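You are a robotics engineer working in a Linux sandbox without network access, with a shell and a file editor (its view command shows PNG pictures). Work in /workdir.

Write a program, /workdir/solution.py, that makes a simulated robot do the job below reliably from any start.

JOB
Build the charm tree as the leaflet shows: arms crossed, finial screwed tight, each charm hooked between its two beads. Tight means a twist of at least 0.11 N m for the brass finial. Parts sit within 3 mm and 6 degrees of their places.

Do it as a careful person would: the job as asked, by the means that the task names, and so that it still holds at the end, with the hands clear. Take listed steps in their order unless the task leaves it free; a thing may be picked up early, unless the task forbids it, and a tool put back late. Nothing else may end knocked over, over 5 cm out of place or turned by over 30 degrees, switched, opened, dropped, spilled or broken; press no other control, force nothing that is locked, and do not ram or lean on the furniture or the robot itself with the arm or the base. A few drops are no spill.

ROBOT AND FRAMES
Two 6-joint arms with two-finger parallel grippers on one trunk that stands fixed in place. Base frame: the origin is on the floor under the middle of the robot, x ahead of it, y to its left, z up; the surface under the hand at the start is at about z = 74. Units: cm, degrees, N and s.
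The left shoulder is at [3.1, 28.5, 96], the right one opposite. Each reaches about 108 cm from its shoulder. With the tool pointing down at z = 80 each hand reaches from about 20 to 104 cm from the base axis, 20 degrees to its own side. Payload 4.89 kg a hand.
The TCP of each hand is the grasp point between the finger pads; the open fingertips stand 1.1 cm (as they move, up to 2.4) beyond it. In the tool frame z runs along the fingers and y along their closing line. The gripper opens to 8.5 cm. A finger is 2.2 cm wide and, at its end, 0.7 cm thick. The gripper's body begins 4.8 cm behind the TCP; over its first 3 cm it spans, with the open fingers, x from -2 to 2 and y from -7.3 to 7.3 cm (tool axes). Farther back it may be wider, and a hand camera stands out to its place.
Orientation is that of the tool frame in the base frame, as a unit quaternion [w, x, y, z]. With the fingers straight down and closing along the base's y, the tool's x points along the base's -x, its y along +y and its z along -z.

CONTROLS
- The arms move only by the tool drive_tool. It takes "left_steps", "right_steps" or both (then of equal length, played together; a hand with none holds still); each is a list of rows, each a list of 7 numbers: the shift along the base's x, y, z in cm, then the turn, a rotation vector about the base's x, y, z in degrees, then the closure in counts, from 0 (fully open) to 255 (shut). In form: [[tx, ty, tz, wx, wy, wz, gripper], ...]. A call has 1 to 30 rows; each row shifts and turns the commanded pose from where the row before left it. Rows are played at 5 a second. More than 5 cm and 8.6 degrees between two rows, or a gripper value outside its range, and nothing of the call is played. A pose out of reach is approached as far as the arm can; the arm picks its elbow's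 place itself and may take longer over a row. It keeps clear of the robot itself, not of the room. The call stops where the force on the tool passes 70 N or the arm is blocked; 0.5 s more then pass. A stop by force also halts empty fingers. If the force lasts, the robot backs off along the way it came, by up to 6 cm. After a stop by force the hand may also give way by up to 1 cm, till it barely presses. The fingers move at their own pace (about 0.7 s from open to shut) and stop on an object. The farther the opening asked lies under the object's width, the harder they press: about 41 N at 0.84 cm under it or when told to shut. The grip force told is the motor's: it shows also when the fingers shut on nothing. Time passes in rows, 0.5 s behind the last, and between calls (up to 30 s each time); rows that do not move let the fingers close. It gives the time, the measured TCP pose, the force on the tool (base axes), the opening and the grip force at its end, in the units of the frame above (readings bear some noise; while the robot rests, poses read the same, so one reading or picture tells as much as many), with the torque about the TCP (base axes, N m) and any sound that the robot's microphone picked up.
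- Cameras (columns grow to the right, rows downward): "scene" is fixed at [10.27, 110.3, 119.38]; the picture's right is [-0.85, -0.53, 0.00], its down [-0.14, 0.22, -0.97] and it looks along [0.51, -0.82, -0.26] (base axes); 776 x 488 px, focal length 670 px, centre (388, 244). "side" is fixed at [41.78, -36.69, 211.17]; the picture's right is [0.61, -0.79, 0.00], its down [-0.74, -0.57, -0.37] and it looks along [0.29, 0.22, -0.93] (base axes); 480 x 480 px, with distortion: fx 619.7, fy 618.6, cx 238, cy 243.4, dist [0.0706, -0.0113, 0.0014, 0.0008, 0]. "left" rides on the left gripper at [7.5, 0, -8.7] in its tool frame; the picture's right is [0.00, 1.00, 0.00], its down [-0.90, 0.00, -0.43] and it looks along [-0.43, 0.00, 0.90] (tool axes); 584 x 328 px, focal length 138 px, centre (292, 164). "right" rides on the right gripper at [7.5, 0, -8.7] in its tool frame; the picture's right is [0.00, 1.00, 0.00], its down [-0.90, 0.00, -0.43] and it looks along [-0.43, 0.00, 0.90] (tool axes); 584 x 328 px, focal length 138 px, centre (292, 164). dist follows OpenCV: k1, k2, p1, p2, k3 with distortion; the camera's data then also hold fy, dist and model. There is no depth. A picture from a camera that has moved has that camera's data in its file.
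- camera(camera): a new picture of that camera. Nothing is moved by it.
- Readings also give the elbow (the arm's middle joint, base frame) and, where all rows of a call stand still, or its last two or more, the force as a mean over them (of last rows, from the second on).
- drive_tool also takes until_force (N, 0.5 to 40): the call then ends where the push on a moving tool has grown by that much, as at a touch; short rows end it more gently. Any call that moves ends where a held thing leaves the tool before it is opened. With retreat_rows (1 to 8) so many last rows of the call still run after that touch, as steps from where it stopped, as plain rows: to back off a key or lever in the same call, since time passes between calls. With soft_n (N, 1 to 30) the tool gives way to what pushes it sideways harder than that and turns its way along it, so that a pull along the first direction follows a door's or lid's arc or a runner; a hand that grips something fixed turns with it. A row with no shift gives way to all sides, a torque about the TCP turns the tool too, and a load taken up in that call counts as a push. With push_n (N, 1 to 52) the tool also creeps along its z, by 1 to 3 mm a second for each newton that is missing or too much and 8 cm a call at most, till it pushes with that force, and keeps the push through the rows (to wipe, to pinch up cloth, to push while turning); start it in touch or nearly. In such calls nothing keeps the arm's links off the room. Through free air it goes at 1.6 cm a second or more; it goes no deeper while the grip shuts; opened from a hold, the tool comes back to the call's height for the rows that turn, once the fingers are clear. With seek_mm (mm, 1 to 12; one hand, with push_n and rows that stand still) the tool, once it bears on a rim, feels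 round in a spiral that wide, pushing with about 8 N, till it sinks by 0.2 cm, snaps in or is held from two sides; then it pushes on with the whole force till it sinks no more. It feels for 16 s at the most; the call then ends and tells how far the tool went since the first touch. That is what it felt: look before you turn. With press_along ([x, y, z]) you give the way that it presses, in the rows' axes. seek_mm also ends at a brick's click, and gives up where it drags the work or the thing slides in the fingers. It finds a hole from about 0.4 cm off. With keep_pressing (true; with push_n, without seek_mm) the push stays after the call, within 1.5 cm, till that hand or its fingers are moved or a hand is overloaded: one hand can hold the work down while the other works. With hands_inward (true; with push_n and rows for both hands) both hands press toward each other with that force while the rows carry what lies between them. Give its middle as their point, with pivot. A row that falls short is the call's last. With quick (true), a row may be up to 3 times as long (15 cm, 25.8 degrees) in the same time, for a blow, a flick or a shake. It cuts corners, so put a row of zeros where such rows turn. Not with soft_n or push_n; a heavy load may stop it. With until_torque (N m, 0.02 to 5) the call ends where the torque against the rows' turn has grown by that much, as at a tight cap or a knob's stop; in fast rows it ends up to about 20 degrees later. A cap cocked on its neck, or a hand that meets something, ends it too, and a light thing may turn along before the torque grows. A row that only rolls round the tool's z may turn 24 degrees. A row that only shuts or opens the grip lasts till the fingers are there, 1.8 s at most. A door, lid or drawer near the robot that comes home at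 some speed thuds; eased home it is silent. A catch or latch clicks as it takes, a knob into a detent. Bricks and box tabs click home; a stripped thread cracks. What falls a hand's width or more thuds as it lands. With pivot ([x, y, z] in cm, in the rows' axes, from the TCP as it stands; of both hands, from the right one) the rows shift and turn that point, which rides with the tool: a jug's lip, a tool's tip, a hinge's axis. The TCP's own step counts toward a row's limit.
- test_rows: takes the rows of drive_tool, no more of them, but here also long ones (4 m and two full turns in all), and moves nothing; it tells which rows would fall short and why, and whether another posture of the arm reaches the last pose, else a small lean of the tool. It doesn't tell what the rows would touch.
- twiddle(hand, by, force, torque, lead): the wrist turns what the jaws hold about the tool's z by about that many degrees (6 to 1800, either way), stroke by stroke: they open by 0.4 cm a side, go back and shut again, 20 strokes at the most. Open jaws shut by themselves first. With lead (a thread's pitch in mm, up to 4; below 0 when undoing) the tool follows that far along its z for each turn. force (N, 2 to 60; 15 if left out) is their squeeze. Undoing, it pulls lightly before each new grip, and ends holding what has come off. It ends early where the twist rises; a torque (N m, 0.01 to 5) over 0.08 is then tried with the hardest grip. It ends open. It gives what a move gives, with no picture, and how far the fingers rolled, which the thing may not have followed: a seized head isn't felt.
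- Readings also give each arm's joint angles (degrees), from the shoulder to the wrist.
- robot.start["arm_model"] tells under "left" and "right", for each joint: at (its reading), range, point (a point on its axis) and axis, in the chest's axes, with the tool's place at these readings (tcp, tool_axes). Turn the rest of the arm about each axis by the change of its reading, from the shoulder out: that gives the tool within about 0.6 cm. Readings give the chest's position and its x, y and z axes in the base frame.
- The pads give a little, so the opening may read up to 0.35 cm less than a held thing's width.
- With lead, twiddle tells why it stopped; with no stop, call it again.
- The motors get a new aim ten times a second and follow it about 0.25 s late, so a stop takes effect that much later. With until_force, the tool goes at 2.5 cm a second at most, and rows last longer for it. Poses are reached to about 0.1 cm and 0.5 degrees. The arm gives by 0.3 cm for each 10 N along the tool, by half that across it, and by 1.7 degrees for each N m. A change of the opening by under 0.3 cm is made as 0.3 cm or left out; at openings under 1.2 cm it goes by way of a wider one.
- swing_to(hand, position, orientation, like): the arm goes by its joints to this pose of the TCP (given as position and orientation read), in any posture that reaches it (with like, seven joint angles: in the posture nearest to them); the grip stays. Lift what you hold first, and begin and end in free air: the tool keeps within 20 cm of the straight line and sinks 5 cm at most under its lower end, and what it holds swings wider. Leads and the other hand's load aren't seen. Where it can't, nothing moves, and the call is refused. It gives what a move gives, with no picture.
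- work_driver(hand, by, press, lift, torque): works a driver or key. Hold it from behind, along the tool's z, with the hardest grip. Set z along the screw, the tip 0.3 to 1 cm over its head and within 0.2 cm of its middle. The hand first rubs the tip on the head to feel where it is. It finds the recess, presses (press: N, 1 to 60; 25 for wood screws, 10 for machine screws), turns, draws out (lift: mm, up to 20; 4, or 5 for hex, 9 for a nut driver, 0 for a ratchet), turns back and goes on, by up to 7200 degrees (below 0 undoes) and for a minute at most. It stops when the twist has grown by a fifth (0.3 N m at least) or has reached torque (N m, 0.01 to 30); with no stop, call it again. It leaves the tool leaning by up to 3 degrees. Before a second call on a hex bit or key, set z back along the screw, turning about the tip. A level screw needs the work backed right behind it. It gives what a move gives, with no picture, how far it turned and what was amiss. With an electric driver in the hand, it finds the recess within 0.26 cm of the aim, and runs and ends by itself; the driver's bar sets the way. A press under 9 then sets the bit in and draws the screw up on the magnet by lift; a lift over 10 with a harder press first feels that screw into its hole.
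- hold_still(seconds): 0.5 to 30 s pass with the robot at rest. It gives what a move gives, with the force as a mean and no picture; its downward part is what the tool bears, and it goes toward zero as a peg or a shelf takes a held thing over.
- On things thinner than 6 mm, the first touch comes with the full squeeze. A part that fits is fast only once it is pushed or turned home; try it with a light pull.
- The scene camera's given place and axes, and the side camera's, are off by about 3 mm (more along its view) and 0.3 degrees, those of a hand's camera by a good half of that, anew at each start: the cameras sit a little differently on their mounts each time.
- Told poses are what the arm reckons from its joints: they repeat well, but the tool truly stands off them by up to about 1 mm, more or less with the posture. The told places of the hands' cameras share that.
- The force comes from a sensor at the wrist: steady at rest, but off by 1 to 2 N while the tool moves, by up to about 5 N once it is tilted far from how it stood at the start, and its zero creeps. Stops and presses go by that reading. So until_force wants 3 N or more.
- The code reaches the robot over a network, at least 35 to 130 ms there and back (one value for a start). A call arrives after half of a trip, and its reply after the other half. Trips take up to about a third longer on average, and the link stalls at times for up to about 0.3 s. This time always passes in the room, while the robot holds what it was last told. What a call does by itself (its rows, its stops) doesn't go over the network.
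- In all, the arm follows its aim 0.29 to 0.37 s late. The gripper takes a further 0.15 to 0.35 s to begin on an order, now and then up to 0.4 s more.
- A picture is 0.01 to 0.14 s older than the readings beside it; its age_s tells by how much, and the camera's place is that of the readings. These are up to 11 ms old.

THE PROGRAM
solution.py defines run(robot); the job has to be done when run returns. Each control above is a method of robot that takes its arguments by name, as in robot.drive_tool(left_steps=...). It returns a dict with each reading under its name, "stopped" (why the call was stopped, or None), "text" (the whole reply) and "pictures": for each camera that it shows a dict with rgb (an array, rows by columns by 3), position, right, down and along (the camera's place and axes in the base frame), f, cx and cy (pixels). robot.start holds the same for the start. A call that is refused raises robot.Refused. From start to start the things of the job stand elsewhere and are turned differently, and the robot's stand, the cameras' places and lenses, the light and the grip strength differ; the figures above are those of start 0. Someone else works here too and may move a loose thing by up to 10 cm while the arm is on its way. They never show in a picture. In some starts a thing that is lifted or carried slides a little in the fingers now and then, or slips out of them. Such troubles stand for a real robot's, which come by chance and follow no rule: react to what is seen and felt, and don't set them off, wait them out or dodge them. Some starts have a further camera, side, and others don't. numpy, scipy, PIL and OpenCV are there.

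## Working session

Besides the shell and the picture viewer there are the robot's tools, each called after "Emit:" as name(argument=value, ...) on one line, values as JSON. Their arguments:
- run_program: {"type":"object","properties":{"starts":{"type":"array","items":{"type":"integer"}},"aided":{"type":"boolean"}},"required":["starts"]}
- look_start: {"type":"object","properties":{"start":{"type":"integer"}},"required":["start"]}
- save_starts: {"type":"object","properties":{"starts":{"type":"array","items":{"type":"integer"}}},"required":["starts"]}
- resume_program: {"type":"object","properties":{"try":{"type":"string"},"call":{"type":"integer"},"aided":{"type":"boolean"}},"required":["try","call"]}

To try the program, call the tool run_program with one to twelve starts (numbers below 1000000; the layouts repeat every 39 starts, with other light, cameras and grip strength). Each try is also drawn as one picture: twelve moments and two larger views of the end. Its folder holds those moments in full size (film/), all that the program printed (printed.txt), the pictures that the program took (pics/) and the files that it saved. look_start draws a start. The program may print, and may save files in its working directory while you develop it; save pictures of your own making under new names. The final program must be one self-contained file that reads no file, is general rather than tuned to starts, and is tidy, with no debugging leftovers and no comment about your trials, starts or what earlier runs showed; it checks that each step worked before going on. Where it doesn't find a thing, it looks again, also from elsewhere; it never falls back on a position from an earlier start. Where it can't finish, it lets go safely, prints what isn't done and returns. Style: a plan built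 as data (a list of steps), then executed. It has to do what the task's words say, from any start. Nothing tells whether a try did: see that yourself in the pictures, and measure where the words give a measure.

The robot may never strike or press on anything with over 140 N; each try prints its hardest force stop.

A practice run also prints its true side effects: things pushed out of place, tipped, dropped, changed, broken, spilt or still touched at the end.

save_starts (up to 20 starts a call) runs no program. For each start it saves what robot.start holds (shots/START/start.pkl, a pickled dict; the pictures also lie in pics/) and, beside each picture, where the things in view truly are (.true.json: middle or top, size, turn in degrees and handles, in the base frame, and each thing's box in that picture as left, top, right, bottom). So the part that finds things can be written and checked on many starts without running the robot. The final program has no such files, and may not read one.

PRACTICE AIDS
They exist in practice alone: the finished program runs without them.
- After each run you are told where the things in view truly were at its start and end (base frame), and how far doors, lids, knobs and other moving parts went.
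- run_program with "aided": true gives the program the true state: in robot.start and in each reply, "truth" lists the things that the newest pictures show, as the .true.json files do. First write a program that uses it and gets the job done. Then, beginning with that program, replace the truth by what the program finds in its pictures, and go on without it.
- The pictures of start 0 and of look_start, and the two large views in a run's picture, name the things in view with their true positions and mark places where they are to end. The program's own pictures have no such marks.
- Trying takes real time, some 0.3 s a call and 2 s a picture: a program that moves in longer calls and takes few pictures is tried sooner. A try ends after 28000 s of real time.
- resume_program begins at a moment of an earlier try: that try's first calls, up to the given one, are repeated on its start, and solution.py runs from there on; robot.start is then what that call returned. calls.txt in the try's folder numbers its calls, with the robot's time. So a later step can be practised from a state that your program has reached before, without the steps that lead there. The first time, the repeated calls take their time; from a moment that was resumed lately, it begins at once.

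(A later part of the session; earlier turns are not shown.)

```bash
cd /workdir && sed -n 1,420p solution.py
```

```text
"""Build the charm tree: foot, mast, crossed arms with the spacer between them, finial and eight charms.

The parts are found by fitting solid models to the pictures of the two hand cameras. Grips and paths
are chosen against a model of the arms and of everything seen on the table. PLAN, at the end of the
file, lists the steps; each is checked before the next begins. Units are cm, degrees, N and N m.
"""
import heapq
from collections import Counter, namedtuple
from contextlib import suppress
from dataclasses import dataclass
from itertools import islice, permutations, product

import cv2
import numpy as np
from numpy.linalg import inv, norm
from scipy.sparse.csgraph import dijkstra
from scipy.spatial.distance import cdist
from scipy.spatial.transform import Rotation

TABLE = 74.0
HANDS = ('left', 'right')


def other(hand):
    return HANDS[hand == 'left']


class Setback(Exception):
    """A step did not go as meant, and has to be begun anew."""


# ---------------------------------------------------------------------------------------------------
# Poses, as 4 x 4 matrices
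# ---------------------------------------------------------------------------------------------------

def shift(x=0.0, y=0.0, z=0.0):
    pose = np.eye(4)
    pose[:3, 3] = x, y, z
    return pose


def turn(x=0.0, y=0.0, z=0.0):
    """The turn by a rotation vector."""
    pose = np.eye(4)
    pose[:3, :3] = cv2.Rodrigues(np.radians([x, y, z]))[0]
    return pose


def place(pose, points):
    """Points given in the frame of a pose, in the frame that the pose is given in."""
    return np.asarray(points) @ pose[:3, :3].T + pose[:3, 3]


def heading(pose):
    return np.degrees(np.arctan2(pose[1, 0], pose[0, 0]))


def angle(a, b):
    return np.degrees(np.arccos(np.clip(np.dot(a, b) / (norm(a) * norm(b)), -1, 1)))


def lean(pose):
    return angle(pose[:3, 2], (0, 0, 1))


def gap(a, b):
    return norm(a[:3, 3] - b[:3, 3])


def step_between(a, b):
    """The shift and the rotation vector, in base axes, that take pose a to pose b."""
    rotation = Rotation.from_matrix(b[:3, :3] @ a[:3, :3].T)
    return np.r_[b[:3, 3] - a[:3, 3], rotation.as_rotvec(degrees=True)]


def stepped(pose, step):
    """The pose after a shift and a turn about its own origin."""
    moved = turn(*step[3:]) @ pose
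    moved[:3, 3] = pose[:3, 3] + step[:3]
    return moved


def line(a, b, stride, swing=7.0):
    """Poses on the straight way from a to b, without a, at most a stride and a swing apart."""
    step = step_between(a, b)
    count = int(np.ceil(max(norm(step[:3]) / stride, norm(step[3:]) / swing, 1e-6)))
    return [stepped(a, step * (k + 1) / count) for k in range(count)]


DOWN = turn(y=180)


# ---------------------------------------------------------------------------------------------------
# The parts. Each has its z upward when it stands; its origin is at the middle of its underside,
# a charm's at the middle of its hook's loop, which opens toward x.
# ---------------------------------------------------------------------------------------------------

Solid = namedtuple('Solid', 'colour points flat')
Rest = namedtuple('Rest', 'pose yaws')
Grip = namedtuple('Grip', 'pose width cost askew', defaults=(0, 0))

FINGERTIP = 2.35
GAPS = (5.6, 11.2)
SQUARE, AROUND = range(0, 360, 90), range(0, 360, 15)
FROM_THE_SIDE = ((90, 0.75), (75, 0.5), (60, 0.3), (45, 0.1))     # tilts and insets that suit a part lying flat


@dataclass
class Model:
    solids: list            # its looks, as convex solids; flat ones are drawn under all others
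    balls: np.ndarray       # the room that it takes
    marks: list             # (colour, point) pairs by which it is first spotted
    rests: list             # the ways it may be found on the table, the usual one first
    turns: tuple = (0,)     # the turns about its z that leave it the same
    grips: list = ()        # the grips with which it can be built in
    rescues: list = ()      # further grips, only for setting it right after a fall
    stands: list = ()       # the poses over the table in which it may be let go, the best first
    flip: np.ndarray = None  # the turn end over end that leaves it the same, if there is one
    slack: float = 1.0      # how far it can slide in the fingers and still be held

    @property
    def middle(self):
        return np.mean([point for _, point in self.marks], axis=0)


def box(colour, x, y, z, flat=False):
    """A box of half sizes, or of ranges, along each axis."""
    ranges = [(-size, size) if np.isscalar(size) else size for size in (x, y, z)]
    return Solid(colour, np.array(list(product(*ranges)), float), flat)


def lathe(colour, profile, pose=np.eye(4), flat=False, sides=16):
    """A convex solid turned about z from (radius, height) pairs."""
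    around = np.arange(sides) * 2 * np.pi / sides
    rings = [np.c_[r * np.cos(around), r * np.sin(around), np.full(sides, z)] for r, z in profile]
    return Solid(colour, place(pose, np.vstack(rings)), flat)


def band(colour, path, thickness, width):
    """A strip bent along a path of (x, z) points, as a list of solids."""
    solids = []
    for a, b in zip(np.array(path[:-1]), np.array(path[1:])):
        side = np.array([a[1] - b[1], b[0] - a[0]]) * thickness / 2 / norm(b - a)
        corners = [(x, y * width / 2, z) for x, z in (a + side, a - side, b + side, b - side) for y in (-1, 1)]
        solids.append(Solid(colour, np.array(corners), False))
    return solids


def chain(start, end, radius, spacing=None):
    """Balls (x, y, z, radius) in a row, which stand for a shape when room is checked."""
    count = int(np.ceil(norm(np.subtract(end, start)) / (spacing or 1.2 * radius))) + 1
    return np.c_[np.linspace(start, end, count), np.full(count, radius)]


def ring(reach, height, radius, count):
    around = (np.arange(count) + 0.5) * 2 * np.pi / count
    return np.c_[reach * np.cos(around), reach * np.sin(around), np.full(count, height), np.full(count, radius)]


def slab(x, y, height):
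    r = height / 2
    return np.vstack([chain((u, r - y, r), (u, y - r, r), r, 2.2) for u in np.linspace(r - x, x - r, int(x) - 1)])


def grips_at(height, width, yaws, tilts, inset, ideal=0, cost=0):
    """Grips on a part's axis, tilted about the closing line; a tilt over 0 brings the camera low.

    The middle of the fingertips lies inset beyond the point of the axis at the given height.
    """
    return [Grip(shift(z=height) @ turn(z=yaw) @ turn(y=-tilt) @ DOWN @ shift(z=inset - FINGERTIP), width,
                 cost + abs(abs(tilt) - ideal) / 30) for yaw, tilt in product(yaws, tilts)]


def grips_to(low, width, yaws, tilts, inset=0.85, **liking):
    """Grips in which the pads reach down to the height low."""
    slopes = np.radians(np.abs(tilts))
    heights = low + inset * np.cos(slopes) + 1.1 * np.sin(slopes)
    return [grip for height, tilt in zip(heights, tilts)
            for grip in grips_at(height, width, yaws, [tilt], inset, **liking)]


def both_ways(*tilts):
    return [side * tilt for tilt in tilts for side in (1, -1)]


def lying(height, middle, yaws, tipped=90):
    """The rest of a part on its side, with the given point of its axis over the origin."""
    return Rest(shift(z=height) @ turn(y=tipped) @ shift(z=-middle), yaws)


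def foot_model():
    solids = [lathe('dark', [(7.2, 0), (7.2, 1.0), (6.2, 1.6)], flat=True, sides=40),
              lathe('gold', [(5.95, 1.61)], flat=True, sides=40),
              lathe('dark', [(5.65, 1.62)], flat=True, sides=40),
              box('dark', 2, 2, (1.6, 3.6), flat=True)]
    balls = np.vstack([ring(6.4, 0.8, 0.85, 32), ring(4.2, 0.7, 0.95, 12), ring(1.4, 2.5, 1.15, 4)])
    marks = [('dark', (x, y, 1.0)) for x, y, _, _ in np.vstack([ring(6.5, 0, 0, 12), ring(3.5, 0, 0, 6)])]
    return Model(solids, balls, marks, [Rest(np.eye(4), (0,))], SQUARE,
                 grips_to(2.0, 4.0, SQUARE, [0] + both_ways(20, 35)), stands=[np.eye(4)])


def mast_model():
    shaft, post = np.linspace(1.9, 14.4, 5), np.linspace(14.4, 21.05, 6)
    solids = [box('wood', 0.7, 0.7, (0, 1.8), flat=True), lathe('gold', [(0.3, 21.05), (0.3, 22.3)], sides=8)]
    solids += [box('red', 1, 1, ends) for ends in zip(shaft, shaft[1:])]
    solids += [box('wood', 0.5, 0.5, ends) for ends in zip(post, post[1:])]
    balls = np.vstack([chain((0, 0, 1.0), (0, 0, 13.3), 1.1), chain((0, 0, 14.8), (0, 0, 21.7), 0.6)])
    marks = [('red', (0, 0, z)) for z in np.linspace(2.5, 14, 8)] + [('wood', (0, 0, z)) for z in (16, 18, 20)]
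    grips = [grip for low in (7.5, 9.5) for grip in grips_to(low, 2.0, SQUARE, (50, 60, 70, 80), 1.9, ideal=45)]
    grips += [grip._replace(askew=askew, cost=grip.cost + abs(askew) / 12) for askew in [0] + both_ways(10, 17)
              for grip in grips_to(9.0, 2.0, SQUARE, (55, 62, 70), ideal=60, cost=2)]
    grips += [grip for tilt, inset in FROM_THE_SIDE
              for grip in grips_at(9.5, 2.0, SQUARE, both_ways(tilt), inset, 75, 4)]
    rescues = [grip for height, (tilt, inset) in product((3.5, 6.5, 9.5, 12.5), FROM_THE_SIDE)
               for grip in grips_at(height, 2.0, SQUARE, both_ways(tilt, 180 - tilt), inset, 90, 5)]
    flat = lying(1.0, 10, range(0, 360, 6))
    return Model(solids, balls, marks, [Rest(shift(z=0.7), (0,)), flat], SQUARE, grips, rescues,
                 [shift(z=height) @ flat.pose @ turn(z=yaw) for height in (0, 1.5) for yaw in SQUARE], slack=5.0)


def arm_model():
    solids = [box('dark', 1.3, 1.3, (0, 1.4))]
    beads = [middle + side for middle in GAPS for side in (-0.9, 0.9)]
    for way in (-90, 90):
        axis = shift(z=0.7) @ turn(y=way)
        solids += [lathe('gold', [(0.45, b - 0.45), (0.65, b - 0.15), (0.65, b + 0.15), (0.45, b + 0.45)], axis)
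                   for b in beads]
        solids += [lathe('dark', [(0.4, start), (0.4, end - 0.45)], axis)
                   for start, end in zip([1.3] + [b + 0.45 for b in beads], beads)]
    balls = np.vstack([chain((-12, 0, 0.7), (12, 0, 0.7), 0.62, 0.9), ring(0.9, 0.7, 0.7, 4)])
    marks = [('gold', (side * b, 0, 0.7)) for b in beads for side in (-1, 1)]
    marks += [('dark', (side * x, y, 0.7)) for side in (-1, 1)
              for x, y in ((0.8, 0.8), (0.8, -0.8), (2.2, 0), (3.4, 0), (8.4, 0))]
    rescues = grips_to(0.6, 2.6, (0, 180), [0] + both_ways(20, 35), cost=3)
    rescues += [Grip(shift(along, 0, 0.7) @ turn(x=roll) @ grip.pose, grip.width, 4 + abs(along) / 3 + abs(roll) / 90)
                for along, roll in product(both_ways(2.8, 8.4), range(-75, 76, 15))
                for grip in grips_at(0, 0.8, (0, 180), [0] + both_ways(25), 0.5)]
    stands = [np.eye(4)] + [shift(z=1.7) @ turn(x=roll) @ shift(z=-0.7) for roll in both_ways(20, 40)]
    return Model(solids, balls, marks, [Rest(np.eye(4), range(0, 180, 3))], (0, 180),
                 grips_to(0.2, 2.6, (0, 180), [0] + both_ways(20, 35)), rescues, stands, shift(z=1.4) @ DOWN)


def spacer_model():
    solids = [lathe('red', [(1.0, 0), (1.2, 0.25), (1.2, 3.75), (1.0, 4.0)])]
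    marks = [('red', (0, 0, z)) for z in (0.4, 1.4, 2.6, 3.4)]
    grips = grips_to(1.0, 2.4, AROUND, [0, -50, -60, -70] + both_ways(20, 35), 1.1)
    grips += [grip for tilt, inset in FROM_THE_SIDE
              for grip in grips_at(2.4, 2.4, (0, 180), both_ways(tilt), inset + 0.2, 60, 3)]
    rescues = [Grip(shift(z=2) @ turn(x=90) @ grip.pose, grip.width, 6)
               for grip in grips_at(0, 4.0, (0, 180), range(-180, 180, 15), 0.3)]
    return Model(solids, chain((0, 0, 1.1), (0, 0, 2.9), 1.2), marks,
                 [Rest(np.eye(4), (0,)), lying(1.2, 2, range(0, 180, 15))], AROUND, grips, rescues,
                 [np.eye(4)], shift(z=4) @ DOWN, 2.5)


def finial_model():
    solids = [lathe('gold', [(1.1, 0), (1.42, 0.3), (1.48, 0.6), (1.49, 1.55), (1.2, 2.1), (0.52, 2.7)], sides=24),
              lathe('gold', [(0.52, 2.7), (0.05, 3.4)], sides=8)]
    balls = np.array([(0, 0, 1.2, 1.45), (0, 0, 2.8, 0.5)])
    marks = [('gold', (x, y, z)) for x, y, z, _ in ring(0.8, 0.8, 0, 4)] + [('gold', (0, 0, 2.3))]
    grips = grips_to(0.25, 2.95, AROUND, [0, -50, -60, -70] + both_ways(20, 35))
    grips += grips_at(1.1, 2.95, (0, 180), both_ways(70, 80, 90, 100), 0.7, 80, 3)
    rescues = grips_at(1.1, 2.95, (0, 180), both_ways(115, 130, 145, 160, 175), 0.7, 130, 5)
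    return Model(solids, balls, marks, [Rest(np.eye(4), (0,)), lying(1.1, 1.7, range(0, 360, 30), 128)], AROUND,
                 grips, rescues, [np.eye(4)] + [shift(z=0.55) @ turn(y=tilt) for tilt in both_ways(30)])


def charm_model(colour, pouch):
    loop = [(-0.87 * np.cos(a), 0.87 * np.sin(a)) for a in np.linspace(0, np.pi, 6)]
    solids = band('gold', [(0, -3.5), (0, -2.6), (-0.87, -1.15)] + loop + [(0.87, -0.3)], 0.2, 0.7)
    solids += [lathe('red', [(0.62, -10.0), (0.42, -7.5)], flat=True, sides=8)]
    if pouch:
        solids += [lathe(colour, [(0.8, -7.6), (1.6, -7.1), (2.0, -6.1), (1.75, -5.1), (0.7, -3.9)]),
                   lathe(colour, [(0.7, -3.9), (1.05, -3.2)])]
    else:
        up = np.linspace(-1.35, 1.35, 8)
        solids += [lathe(colour, zip(1.9 * np.cos(up), 1.9 * np.sin(up) - 5.5))]
    belly, girth = (-5.9, 4.0) if pouch else (-5.5, 3.8)
    balls = np.vstack([[(0, 0, 0, 0.95), (-0.4, 0, -1.7, 0.6), (0, 0, -3.2, 0.9), (0, 0, belly, girth / 2)],
                       chain((0, 0, -9.4), (0, 0, -8.2), 0.6)])
    marks = [(colour, (x, y, z)) for x, y, z, _ in ring(1.1, -5.7, 0, 6)] + [(colour, (0, 0, -4.6))]
    rests = [Rest(shift(z=height), (0,)) for height in (10.4, 10.0, 13.0)] + [lying(1.9, belly, (0, 90))]
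    return Model(solids, balls, marks, rests, (0,), grips_to(-0.9, 1.9, (90, 270), range(-30, 31, 5)),
                 stands=[shift(z=10.0)])


def block_model(x, y, height):
    marks = [('wood', (u, v, height)) for u, v in product((0.6 - x, 0, x - 0.6), np.linspace(0.6 - y, y - 0.6, 5))]
    return Model([box('wood', x, y, (0, height), flat=True)], slab(x, y, height), marks,
                 [Rest(np.eye(4), range(0, 90 if x == y else 180, 4))])


CHARMS = {'yellow': True, 'red': False, 'green': True, 'blue': False}
MODELS = {'foot': foot_model(), 'mast': mast_model(), 'arm': arm_model(), 'spacer': spacer_model(),
          'finial': finial_model(), 'mast block': block_model(3.5, 3.5, 2.6), 'charm block': block_model(6.5, 13, 3.0),
          **{colour + ' charm': charm_model(colour, pouch) for colour, pouch in CHARMS.items()}}
STOCK = {'foot': 1, 'mast': 1, **{colour + ' charm': 2 for colour in ('green', 'blue', 'red', 'yellow')},
         'arm': 2, 'charm block': 1, 'mast block': 1, 'spacer': 1, 'finial': 1}


class Thing:
    """A part or block that has been seen; seat is its pose on the tree once it is built in."""

    def __init__(self, kind, pose, seat=None):
        self.kind, self.model, self.pose, self.seat = kind, MODELS[kind], pose, seat

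    def balls(self, pose=None):
        balls = self.model.balls
        return np.c_[place(self.pose if pose is None else pose, balls[:, :3]), balls[:, 3]]

    def middle(self):
        return place(self.pose, self.model.middle)

    def rescues(self):
        """Grips for setting it right after a fall; a charm is then taken by its round body, from any side."""
        if not self.kind.endswith('charm'):
            return self.model.rescues
        *belly, radius = max(self.balls(), key=lambda ball: ball[3])
        level = inv(self.pose) @ shift(*belly) @ turn(z=heading(self.pose @ turn(y=90)))
        pivot, grips = shift(z=FINGERTIP - 0.9), []
        for grip in grips_at(0, 2 * radius, AROUND, [0] + both_ways(15, 30, 45, 60, 72), 0.9, 30, 2):
            for roll in (0, 12, -12):
                pose = level @ grip.pose @ pivot @ turn(x=roll) @ inv(pivot)
                if abs(pose[2, 1]) < 0.55:
                    grips.append(Grip(pose, grip.width, grip.cost + abs(roll) / 10 + 2 * abs(pose[2, 1])))
        return grips

    def unlikeness(self, a, b):
        """How far its shape in one pose stands off its shape in another."""
        return cdist(self.balls(a), self.balls(b)).min(1).max()

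    def settle(self, within):
        """Of the poses in which it looks the same, take the one nearest to a rest; that very rest if it is near."""
        turns = range(360) if self.model.turns is AROUND else self.model.turns
        ends = [np.eye(4)] + [self.model.flip] * (self.model.flip is not None)
        options = []
        for end, yaw, rest in product(ends, turns, self.model.rests):
            pose = self.pose @ end @ turn(z=yaw)
            ground = pose @ inv(rest.pose)
            level = shift(*ground[:2, 3], TABLE) @ turn(z=heading(ground)) @ rest.pose
            options.append((lean(ground) + abs(ground[2, 3] - TABLE), pose, level))
        _, pose, level = min(options, key=lambda option: option[0])
        self.pose = level if self.unlikeness(pose, level) < within else pose


# ---------------------------------------------------------------------------------------------------
# The robot's arms: joints, room, and paths
# ---------------------------------------------------------------------------------------------------

SHOULDER = np.array([6.0, 42.0, 96.0])
UPPER_ARM, FOREARM, SIDESTEP, WRIST, TOOL = 42.5, 39.2, 13.4, 10.0, 24.2
JOINT_LOW = np.array([-100, -80, 12, -55, 18, -168])
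JOINT_HIGH = np.array([100, 105, 150, 262, 162, 168])
JOINT_EASE = np.array([18, 18, 28, 18, 18, 18])
JOINT_TRAVEL = np.array([1.3, 1.2, 0.8, 0.5, 0.45, 0.2])
WIDE_BERTH, NARROW_BERTH = 2.5, 0.8
WIDE_OPEN, CAMERA = 8.52, (7.5, 0, -8.7)


def fingertip(width):
    """How far the fingertips stand beyond the TCP at an opening."""
    return np.sqrt(5.715 ** 2 - (width / 2 - 0.51) ** 2) - 3.26


def gripper_boxes(width):
    """The gripper's half toward the tool's y: rows of x, y and z ranges and the room each box needs."""
    tip, face = fingertip(width), width / 2
    return np.array([(-1.1, 1.1, face, face + 0.75, tip - 2.0, tip, 0.0),
                     (-1.35, 1.35, face, face + 1.3, tip - 3.6, tip - 2.0, 0.0),
                     (-2.0, 2.0, face, face + 3.2, -4.85, tip - 3.6, 0.2),
                     (-2.0, 2.0, -1.0, min(face + 4.3, 7.3), -6.3, -4.85, 0.0),
                     (-2.0, 2.0, -1.0, 7.3, -10.0, -6.3, 0.3),
                     (-5.3, -3.0, -1.0, 2.0, -11.8, -8.0, 0.1),
                     (6.2, 9.9, -1.0, 1.5, -11.8, -8.0, 0.5),
                     (3.0, 7.0, -1.0, 0.7, -14.0, -10.0, 0.5)])


class Arm:
    """One arm. Its six joints are reckoned as the left arm's; the right arm is its mirror image."""

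    def __init__(self, hand):
        self.mirror = np.diag([1.0, 1.0 if hand == 'left' else -1.0, 1.0, 1.0])

    def joints(self, poses, slack=0):
        """The joint angles for each tool pose; a row of NaN where it is out of reach."""
        poses = self.mirror @ np.reshape(poses, (-1, 4, 4)) @ self.mirror
        x, z = poses[:, :3, 0], poses[:, :3, 2]
        centre = poses[:, :3, 3] - TOOL * z - SHOULDER
        with np.errstate(invalid='ignore', divide='ignore'):
            swing = np.arctan2(centre[:, 1], centre[:, 0]) + np.arcsin(SIDESTEP / norm(centre[:, :2], axis=1))
            ahead, aside = self.plane(swing)
            bend = np.arccos(-(z * aside).sum(1))
            link = np.cross(z, aside) / np.sin(bend)[:, None]
            pitch = np.arctan2((link * ahead).sum(1), link[:, 2])
            out, up = (centre * ahead).sum(1) - WRIST * np.sin(pitch), centre[:, 2] - WRIST * np.cos(pitch)
            elbow = np.arccos((out ** 2 + up ** 2 - UPPER_ARM ** 2 - FOREARM ** 2) / (2 * UPPER_ARM * FOREARM))
            lift = np.arctan2(out, up) - np.arctan2(FOREARM * np.sin(elbow), UPPER_ARM + FOREARM * np.cos(elbow))
            roll = np.arctan2((x * np.cross(z, link)).sum(1), -(x * link).sum(1))
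            angles = np.degrees(np.c_[-swing, lift, elbow, lift + elbow - pitch + np.pi / 2, bend, roll])
            angles[:, 3] = (angles[:, 3] + 80) % 360 - 80
            angles[~((angles >= JOINT_LOW - slack) & (angles <= JOINT_HIGH + slack)).all(1)] = np.nan
        return angles

    def reaches(self, poses):
        return not np.isnan(self.joints(poses)).any()

    @staticmethod
    def plane(swing):
        zero = np.zeros_like(swing)
        return np.c_[np.cos(swing), np.sin(swing), zero], np.c_[-np.sin(swing), np.cos(swing), zero]

    def shape(self, angles):
        """For each row of joint angles, the tool pose and balls that cover the links, shoulder first."""
        swing, lift, elbow, wrist, bend, roll = np.radians(np.reshape(angles, (-1, 6))).T
        ahead, aside = self.plane(-swing)

        def way(pitch):
            return ahead * np.sin(pitch)[:, None] + np.outer(np.cos(pitch), (0, 0, 1))

        pitch = lift + elbow - wrist + np.pi / 2
```

```bash
cd /workdir && sed -n 420,850p solution.py
```

```text
        pitch = lift + elbow - wrist + np.pi / 2
        link = way(pitch)
        z = way(pitch + np.pi / 2) * np.sin(bend)[:, None] - aside * np.cos(bend)[:, None]
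        x = np.cross(z, link) * np.sin(roll)[:, None] - link * np.cos(roll)[:, None]
        knee = SHOULDER + UPPER_ARM * way(lift)
        first = knee + FOREARM * way(lift + elbow)
        second = first - SIDESTEP * aside
        centre = second + WRIST * link
        poses = np.tile(np.eye(4), (len(z), 1, 1))
        poses[:, :3] = np.stack([x, np.cross(z, x), z, centre + TOOL * z], axis=2)
        links = [(SHOULDER - SIDESTEP * aside, knee - SIDESTEP * aside, 6.5, 6), (knee, first, 5.5, 8),
                 (first + 2 * aside, second, 5.0, 4), (second - 2 * link, centre + 2 * link, 5.0, 4),
                 (centre - 2 * z, centre + (TOOL - 12.5) * z, 4.2, 5)]
        balls = np.hstack([np.insert(np.linspace(a, b, count, axis=1), 3, radius, axis=2)
                           for a, b, radius, count in links])
        return self.mirror @ poses @ self.mirror, balls @ self.mirror

    def balls(self, pose):
        """The whole arm with its gripper, as something for the other arm to keep clear of."""
        tool = np.array([(0, 0, -2, 7.0), (0, 0, -8, 8.5), (8, 0, -10, 4.5)])
        links = np.nan_to_num(self.shape(self.joints(pose, 12))[1][0])
        return np.vstack([links + (0, 0, 0, 2.0), np.c_[place(pose, tool[:, :3]), tool[:, 3]]])

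    def room(self, angles, width, obstacles, edge, load=None):
        """The spare room at each row of joint angles; under 0, something would be touched.

        The table begins at x = edge. A load is given as balls in the tool's frame.
        """
        poses, links = self.shape(angles)
        boxes = gripper_boxes(width)
        low, high, need = boxes[:, 0:6:2], boxes[:, 1:6:2], boxes[:, 6]
        corners = np.array([list(product(b[0:2], (-b[3], b[3]), b[4:6])) for b in boxes])
        heights = np.einsum('nk,bck->nbc', poses[:, 2, :3], corners).min(2) + poses[:, 2, 3:] - TABLE
        spare = np.minimum((heights[:, 2:] - 1.0).min(1), 12 * heights[:, :2].min(1))
        beside = np.maximum(edge - links[..., 0], 0)
        spare = np.minimum(spare, (np.hypot(beside, np.maximum(links[..., 2] - TABLE, 0)) - links[..., 3]).min(1) - 1.5)
        for k, (pose, link) in enumerate(zip(poses, links)):
            local = (np.vstack([obstacles, link[:14]])[:, :3] - pose[:3, 3]) @ pose[:3, :3]
            radii = np.r_[obstacles[:, 3], link[:14, 3] + 1.5]
            near = norm(local - (0, 0, -6), axis=1) < radii + 15
            if near.any():
                points = local[near, None]
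                points[..., 1] = abs(points[..., 1])
                outside = norm(np.maximum(np.maximum(low - points, points - high), 0), axis=2)
                spare[k] = min(spare[k], (outside - radii[near, None] - need).min())
            spare[k] = min(spare[k], apart(link[6:], obstacles) - 1.0)
            if load is not None:
                carried = np.c_[place(pose, load[:, :3]), load[:, 3]]
                spare[k] = min(spare[k], apart(carried, obstacles), 1.0 + (carried[:, 2] - carried[:, 3]).min() - TABLE)
        return spare

    def waypoints(self, start, goal, ends, scattered):
        """Postures to go by: over and behind both ends, on a grid between them, and some scattered near them."""
        poses = [shift(z=up) @ pose @ shift(z=-back) for pose in (start, goal)
                 for up, back in product((0, 3, 6, 10, 14, 19, 25), (0, 5)) if up or back]
        way = goal[:2, 3] - start[:2, 3]
        low, high = sorted((start[1, 3], goal[1, 3]))
        for x, y, z in product(range(50, 100, 8), np.arange(low - 16, high + 17, 8), range(90, 120, 8)):
            share = np.clip(((x, y) - start[:2, 3]) @ way / (way @ way + 1), 0, 1)
            poses.append(self.shape(ends[0] + share * (ends[1] - ends[0]))[0][0])
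            poses[-1][:3, 3] = x, y, z
        steps = np.random.default_rng(0).normal(0, 1, (scattered, 6)) * (7, 7, 6, 10, 10, 15) + (0, 0, 2, 0, 0, 0)
        poses += [stepped(pose, step) for pose in (start, goal) for step in steps]
        angles = self.joints(poses)
        return angles[~np.isnan(angles[:, 0])]

    def route(self, start, goal, width, obstacles, edge, load=None, scattered=0):
        """A short, clear way from start to goal, as legs of tool poses; None if there is none.

        It keeps a wide berth where it can, and a load over the table. Legs are checked only once
        the shortest way leads through them.
        """
        ends = self.joints([start, goal], 12)
        if np.isnan(ends).any():
            return None
        at_ends = self.room(ends, width, obstacles, edge, load)

        def penalties(angles):
            places = self.shape(angles)[0][:, :3, 3]
            far = cdist(places, [start[:3, 3], goal[:3, 3]])
            wanted = np.minimum((at_ends - 0.25 + 0.15 * far).min(1), WIDE_BERTH)
            needed = np.minimum((at_ends - 0.25 + 0.03 * far).min(1), NARROW_BERTH)
            spare = self.room(angles, width, obstacles, edge, load)
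            overhang = np.maximum(edge + 6 - places[:, 0], 0) * (load is not None)
            return np.where(spare < needed, np.inf, 4 * np.maximum(wanted - spare, 0) + overhang)

        def leg(a, b):
            return np.linspace(stops[a], stops[b], int(lengths[a, b] / 1.2) + 2)

        stops = self.waypoints(start, goal, ends, scattered)
        stops = np.vstack([ends, stops[np.isfinite(penalties(stops))]])
        lengths = cdist(stops * JOINT_TRAVEL, stops * JOINT_TRAVEL)
        costs, checked, best, best_cost = lengths + 5, set(), None, np.inf
        for effort in range(1500):
            (_, least, *_), before = dijkstra(costs, indices=0, return_predecessors=True)
            if least + effort / 8 >= best_cost:
                break
            path = [1]
            while path[0]:
                path.insert(0, before[path[0]])
            pairs = list(zip(path, path[1:]))
            for pair in set(pairs) - checked:
                costs[pair] += penalties(leg(*pair)).sum()
            checked.update(pairs)
            if sum(costs[pair] for pair in pairs) < best_cost:
                best, best_cost = pairs, sum(costs[pair] for pair in pairs)
        if best:
            return [self.shape(leg(*pair))[0] for pair in best]
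        return None if scattered else self.route(start, goal, width, obstacles, edge, load, 200)


def apart(a, b):
    """The least distance between two sets of balls."""
    return (cdist(a[:, :3], b[:, :3]) - a[:, 3:] - b[:, 3]).min()


ARMS = {hand: Arm(hand) for hand in HANDS}


# ---------------------------------------------------------------------------------------------------
# The bench: what stands where, and the choice of grips and of the tree's site
# ---------------------------------------------------------------------------------------------------

Transfer = namedtuple('Transfer', 'cost hand thing grip goal')

BULKY = ('foot', 'mast block', 'charm block')
OPEN_TO_TAKE, OPEN_TO_LEAVE = 2.0, 1.2
BACK_OFF, LIFT = 6.0, 3.2
TREE_HEIGHT = 26.5
HELD_LEEWAY = 0.25
FLIPPED, NO_WAY = 12.0, 30.0


def strain(hand, poses, width, obstacles, edge, leeway=0.0):
    """How awkward a short run of tool poses is: 0 when easy, infinite when it cannot be done."""
    angles = ARMS[hand].joints(poses)
    if np.isnan(angles).any() or abs(np.diff(angles, axis=0)).max(initial=0) > 45:
        return np.inf
    spare = ARMS[hand].room(angles, width, obstacles, edge).min()
    if spare < -leeway:
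        return np.inf
    margin = np.minimum(angles - JOINT_LOW, JOINT_HIGH - angles).min(0)
    tightness = np.maximum(0, 1 - margin / JOINT_EASE)
    return 1.5 * max(0, 1 - spare) + 12 * max(0, 0.25 - spare) + 3 * tightness @ tightness


def gripping(thing, grip):
    """The tool's pose to take a thing; one taken askew turns square as the fingers shut."""
    return thing.pose @ turn(z=grip.askew) @ grip.pose


def way_in(pose):
    return [pose @ shift(z=-back) for back in (BACK_OFF, BACK_OFF / 2, 0)]


def sinking(*heights):
    """A way down onto a goal, as shifts in the base frame."""
    return [shift(z=height) for height in heights]


def on_way(goal, offset):
    """A goal shifted by an offset, whose z is upward and whose x and y go with the goal's heading."""
    level = turn(z=heading(goal))
    return shift(*place(level, offset[:3, 3])) @ goal


SETTING = sinking(1.5, 0.6, 0)


class Bench:
    """The things seen on the table, the x of its near edge and the y of its ends."""

    def __init__(self, things=(), edge=50.0, ends=(-90.0, 90.0)):
        self.things, self.edge, self.ends = list(things), edge, ends

    def all(self, kind):
        return [thing for thing in self.things if thing.kind == kind]

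    def loose(self, kind):
        return [thing for thing in self.all(kind) if thing.seat is None]

    def tree(self):
        return [thing for thing in self.things if thing.seat is not None]

    def missing(self):
        """The kind of each thing that should be there and is not."""
        return [kind for kind, count in STOCK.items() for _ in range(count - len(self.all(kind)))]

    def balls(self, without=()):
        return np.vstack([thing.balls() for thing in self.things if thing not in without] + [(0, 0, 0, 0)])

    def taking(self, hand, thing, grip):
        """The strain of reaching for a thing and lifting it."""
        pose = gripping(thing, grip)
        return strain(hand, way_in(pose) + [shift(z=LIFT) @ pose], grip.width + OPEN_TO_TAKE, self.balls(), self.edge)

    def leaving(self, hand, thing, grip, goal, way, leeway):
        """The strain of bringing a thing along a way to a goal, letting go and backing off."""
        course = [on_way(goal, offset) for offset in way]
        poses, others = [pose @ grip.pose for pose in course], self.balls([thing])
        cost = strain(hand, poses[:-1], grip.width, others, self.edge, leeway)
        if cost < np.inf:
            cost = max(cost, strain(hand, way_in(poses[-1]), grip.width + OPEN_TO_LEAVE,
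                                    np.vstack([others, thing.balls(course[-1])]), self.edge, leeway))
            loose = self.balls([thing] + self.tree())
            if min(apart(thing.balls(pose), loose) for pose in course) < 0.4:
                return np.inf
        return cost

    def transfers(self, thing, goals, way, rescue=False, held=None):
        """The ways to bring a thing to one of the goals, given as (pose, cost); the easiest first.

        Each is judged by its joint travel first, and more closely only once it heads the queue. A part
        that is held already may use up a little of the margin kept round the gripper.
        """
        grips = [held.grip] if held else [*thing.model.grips, *(thing.rescues() if rescue else [])]
        arrivals = np.array([on_way(goal, way[0]) for goal, _ in goals])
        queue, taking = [], {}
        for hand, grip in product([held.hand] if held else HANDS, grips if goals else []):
            start = ARMS[hand].joints(gripping(thing, grip), 12 if held else 0)
            if not np.isnan(start).any():
                ends = ARMS[hand].joints(arrivals @ grip.pose)
                costs = (norm((ends - start) * JOINT_TRAVEL, axis=1) + 0.15 * abs(ends[:, 5])) / 100 + grip.cost
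                for k in np.flatnonzero(np.isfinite(costs)):
                    queue.append((costs[k] + goals[k][1], len(queue), bool(held), hand, thing, grip, goals[k][0]))
        heapq.heapify(queue)
        while queue:
            cost, number, stage, *choice = heapq.heappop(queue)
            key = choice[0], id(choice[2])
            if stage == 2:
                yield Transfer(cost, *choice)
                continue
            if stage == 0 and key not in taking:
                taking[key] = self.taking(*choice[:3])
            cost += self.leaving(*choice, way, HELD_LEEWAY if held else 0) if stage else taking[key]
            if cost < np.inf:
                heapq.heappush(queue, (cost, number, stage + 1, *choice))

    def lined_up(self, steps, site):
        """The loose parts for the first of the steps, in the order that suits the later steps of its kind too."""
        def effort(thing, step):
            transfers = self.transfers(thing, goals_for(step, site), step.way)
            return next((transfer.cost for transfer in transfers), NO_WAY)

        things, alike = self.loose(steps[0].kind), [step for step in steps if step.kind == steps[0].kind]
        if len(things) < 2:
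            return things
        return min(permutations(things), key=lambda order: sum(map(effort, order, alike)))

    def free_spots(self, radius, without, liking, count, keep_off=np.zeros((0, 4))):
        """Up to count well-spread (cost, x, y) with room for a disc, the best liked first."""
        others = np.vstack([self.balls(without), keep_off])
        spots, chosen = [], []
        for x, y in product(np.arange(self.edge + radius + 2, self.edge + 33, 1.5), np.arange(-48, 48, 1.5)):
            room = (norm(others[:, :2] - (x, y), axis=1) - others[:, 3]).min() - radius
            if room > 1.0:
                spots.append((liking(x, y) + 2 * max(0, 1 - room / 5), x, y))
        for cost, x, y in sorted(spots):
            if len(chosen) < count and all(np.hypot(x - u, y - v) > 4 for _, u, v in chosen):
                chosen.append((cost, x, y))
        return chosen

    def in_the_way(self, site):
        """The small loose parts that stand on a site for the tree, or too close to it."""
        return [thing for thing in self.loose('spacer') + self.loose('finial') if gap(thing.pose, site) < 10.5]

    def neighbours(self, thing):
        """The loose parts that may keep the fingers from a thing, the nearest first."""
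        gaps = {each: apart(each.balls(), thing.balls()) for each in self.things
                if each is not thing and each.seat is None and each.kind not in BULKY}
        return sorted((each for each in gaps if gaps[each] < 4), key=gaps.get)

    def resting_places(self, thing, site):
        """Goals on the bare table for a part, to either side of the tree's site.

        As a last resort, one that has fallen is only moved to open ground, and stays the way up that it is.
        """
        stands = [(stand, 0.3 * rank) for rank, stand in enumerate(thing.model.stands)]
        if lean(thing.pose) > 30:
            attitude = shift(*-thing.middle()) @ thing.pose
            balls = thing.balls(attitude)
            stands.append((shift(z=(balls[:, 3] - balls[:, 2]).max()) @ attitude, 8))
        keep_off = np.array([(*site[:3, 3], 13.0)])
        others, goals = np.vstack([self.balls([thing]), keep_off]), []
        spots = [spot for side in (-22, 22) for spot in self.free_spots(
            4, [thing], lambda x, y: np.hypot(max(x - 68, 0), 0.5 * (y - side)) / 10, 4, keep_off)]
        for (cost, x, y), yaw, (stand, penalty) in product(set(spots), range(0, 360, 30), stands):
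            goal = shift(x, y, TABLE) @ turn(z=yaw) @ stand
            balls = thing.balls(goal)
            if apart(balls, others) > 1.5 and balls[:, 0].min() > self.edge + 2:
                goals.append((goal, cost + penalty))
        return goals

    def stopovers(self, thing, site, goals, way):
        """The few resting places that a part can be brought to, and taken from again to one of the goals."""
        good, tried = [], []
        for transfer in self.transfers(thing, self.resting_places(thing, site), SETTING, rescue=True):
            if len(good) == 6 or len(tried) == 60:
                break
            if not any(transfer.goal is goal for goal, _ in tried):
                tried.append((transfer.goal, 0))
                rested = Thing(thing.kind, transfer.goal)
                rested.settle(np.inf)
                bench = Bench([rested if each is thing else each for each in self.things], self.edge)
                good += [(transfer.goal, onward.cost) for onward in islice(bench.transfers(rested, goals, way), 1)]
        return good or tried[:6]

    def rehearse(self, steps, site, limit):
        """What all the steps would cost with the tree at a site; infinite from the limit on."""
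        bench = Bench([Thing(thing.kind, thing.pose) for thing in self.things], self.edge, self.ends)

        def move(thing, goals, way, seat=None):
            for transfer in bench.transfers(thing, goals, way):
                thing.pose, thing.seat = transfer.goal, seat
                return transfer.cost
            return NO_WAY

        from_above = way_in(shift(*site[:2, 3], TABLE + TREE_HEIGHT) @ DOWN)
        total = 0 if any(ARMS[hand].reaches(from_above) for hand in HANDS) else NO_WAY
        total += sum(2 + move(thing, bench.resting_places(thing, site), SETTING) for thing in bench.in_the_way(site))
        for k, step in enumerate(steps):
            if step.kind:
                for thing in bench.lined_up(steps[k:], site)[:1]:
                    total += move(thing, goals_for(step, site), step.way, step.seat)
            elif step.seat is not None:
                for thing in bench.all(step.on):
                    thing.pose = site @ step.seat
            if total >= limit:
                return np.inf
        return total

    def choose_site(self, steps):
        """Where, and how turned, the foot should stand: well in from the table's edge, with reach to spare."""
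        foot, inward = self.all('foot')[0], min(self.edge + 16, 76)

        def liking(x, y):
            here = shift(x, y, TABLE)
            return np.hypot(x - inward, 0.7 * y) / 4 + 2 * len(self.in_the_way(here)) + gap(here, foot.pose) / 30

        best, best_cost = None, 150
        small = self.loose('spacer') + self.loose('finial')
        for rank, (_, x, y) in enumerate(self.free_spots(7.2, [foot] + small, liking, 14)):
            for yaw in (-45, -90, 135, 90, 45, 0) if rank < 5 or best_cost > 45 else ():
                site = shift(x, y, TABLE) @ turn(z=yaw)
                crowding = 3 * max(0, 1 - apart(foot.balls(site), self.balls([foot] + self.in_the_way(site))) / 5)
                cost = crowding + max((inward - x) / 3, x - inward - 2, 0)
                rehearsal = self.rehearse(steps, site, best_cost - cost)
                if rehearsal < np.inf:
                    rehearsal = (rehearsal + self.rehearse(steps, shift(x=1) @ site, 150)) / 2
                cost += rehearsal
                if cost < best_cost:
                    best, best_cost = site, cost
        return best

    def close_lookouts(self, thing, count=3):
        """Hands and poses from which to see a thing from close by and from sides well apart."""
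        point, others = thing.middle(), self.balls([thing])
        obstacles = np.vstack([others, thing.balls() + (0, 0, 0, 1.5), (*point, 6.5 if 'charm' in thing.kind else 3.5)])
        options, chosen = [], []
        for hand, yaw, tilt, back in product(HANDS, range(0, 360, 24), (-25, 0, 25, 50, 70), (6, 10, 15, 21)):
            pose = shift(*point) @ turn(z=yaw) @ turn(y=-tilt) @ DOWN @ shift(z=-back)
            sight = place(pose, CAMERA) - point
            sight /= norm(sight)
            cost = strain(hand, [pose], WIDE_OPEN, obstacles, self.edge) + back / 5
            if cost < np.inf:
                hidden = apart(chain(point + 3 * sight, point + 14 * sight, 0.8), others) < 0
                options.append((cost + 4 * hidden + 4 * max(0, 0.55 - sight[2]), hand, pose, sight))
        while options and len(chosen) < count:
            chosen.append(min(options, key=lambda option: option[0] + sum(
                0.5 * (option[1] != hand) + max(0, 55 - angle(option[3], sight)) / 8 for _, hand, _, sight in chosen)))
        return [(hand, pose) for _, hand, pose, _ in chosen]


def goals_for(step, site):
    """The poses, with their costs, in which a step's part may sit on a tree at a site.

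    A hook faces as in the leaflet, and the other way only where that is out of reach.
    """
    if step.kind.endswith('charm'):
        return [(site @ step.seat, 0), (site @ step.seat @ turn(z=180), FLIPPED)]
    return [(site @ step.seat @ turn(z=yaw), 0) for yaw in MODELS[step.kind].turns]


# ---------------------------------------------------------------------------------------------------
# Pictures, and the fitting of models to them
# ---------------------------------------------------------------------------------------------------

Shape = namedtuple('Shape', 'thing colour flat corners pixels')
Edges = namedtuple('Edges', 'view points normals targets weights')

GAMMA = 2.2
SWELLING = 0.4

# A colour is a set of ramps over log(red / green), log(blue / green) and log(brightness), with the
# table's colour as white: (weights of the three, where the ramp is 0, where it is 1).
COLOURS = {
    'dark': [((0, 0, 1), -0.15, -0.7), ((1, 0, 0), 0.3, 0.15), ((1, 0, 0), -0.35, -0.2), ((0, 1, 0), -0.45, -0.2),
             ((0, 1, 0), 0.4, 0.25)],
    'red': [((1, 0.4, 0), 0.17, 0.45)],
    'green': [((1, 0, 0), -0.06, -0.22), ((0, 1, 0), 0.0, -0.12)],
    'blue': [((-1, 1, 0), 0.15, 0.35), ((0, 1, 0), 0.05, 0.2)],
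    'yellow': [((1, 1, 0), -0.12, -0.4), ((1, 0, 0), -0.08, 0.04), ((0, 0, 1), -1.0, -0.6)],
    'gold': [((1.2, 1, 0), -0.02, -0.18), ((1, 0, 0), -0.08, 0.03), ((0, 0, 1), -1.5, -1.0)],
    'wood': [((0, 1, 0), -0.06, -0.2), ((1, 0, 0), 0.03, 0.1), ((1, 0, 0), 0.42, 0.3), ((1.2, 1, 0), -0.32, -0.18)],
    'table': [((1, 0, 0), 0.12, 0.06), ((0, 1, 0), -0.16, -0.08), ((0, 0, 1), -0.6, -0.35)],
}


def camera_pose(picture):
    pose = np.eye(4)
    pose[:3] = np.c_[picture['right'], picture['down'], picture['along'], picture['position']]
    return pose


def sample(image, pixels):
    """An image's values at an array of pixels; 0 outside it."""
    grid = np.reshape(pixels, (-1, np.shape(pixels)[-2], 2)).astype(np.float32)
    return cv2.remap(image, grid, None, cv2.INTER_LINEAR).reshape(np.shape(pixels)[:-1] + image.shape[2:])


def table_grid(xs, ys, z=TABLE):
    return np.dstack([*np.meshgrid(xs, ys, indexing='ij'), np.full((len(xs), len(ys)), z)])


class View:
    """A hand camera's picture, with the tool's pose and opening when it was taken."""

    def __init__(self, picture, tool, width):
        self.picture, self.tool, self.width = picture, tool, width
        self.camera, self.size = camera_pose(picture), picture['rgb'].shape[:2]
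        self.light = cv2.GaussianBlur(picture['rgb'].astype(np.float32) ** GAMMA, (3, 3), 0.5)
```

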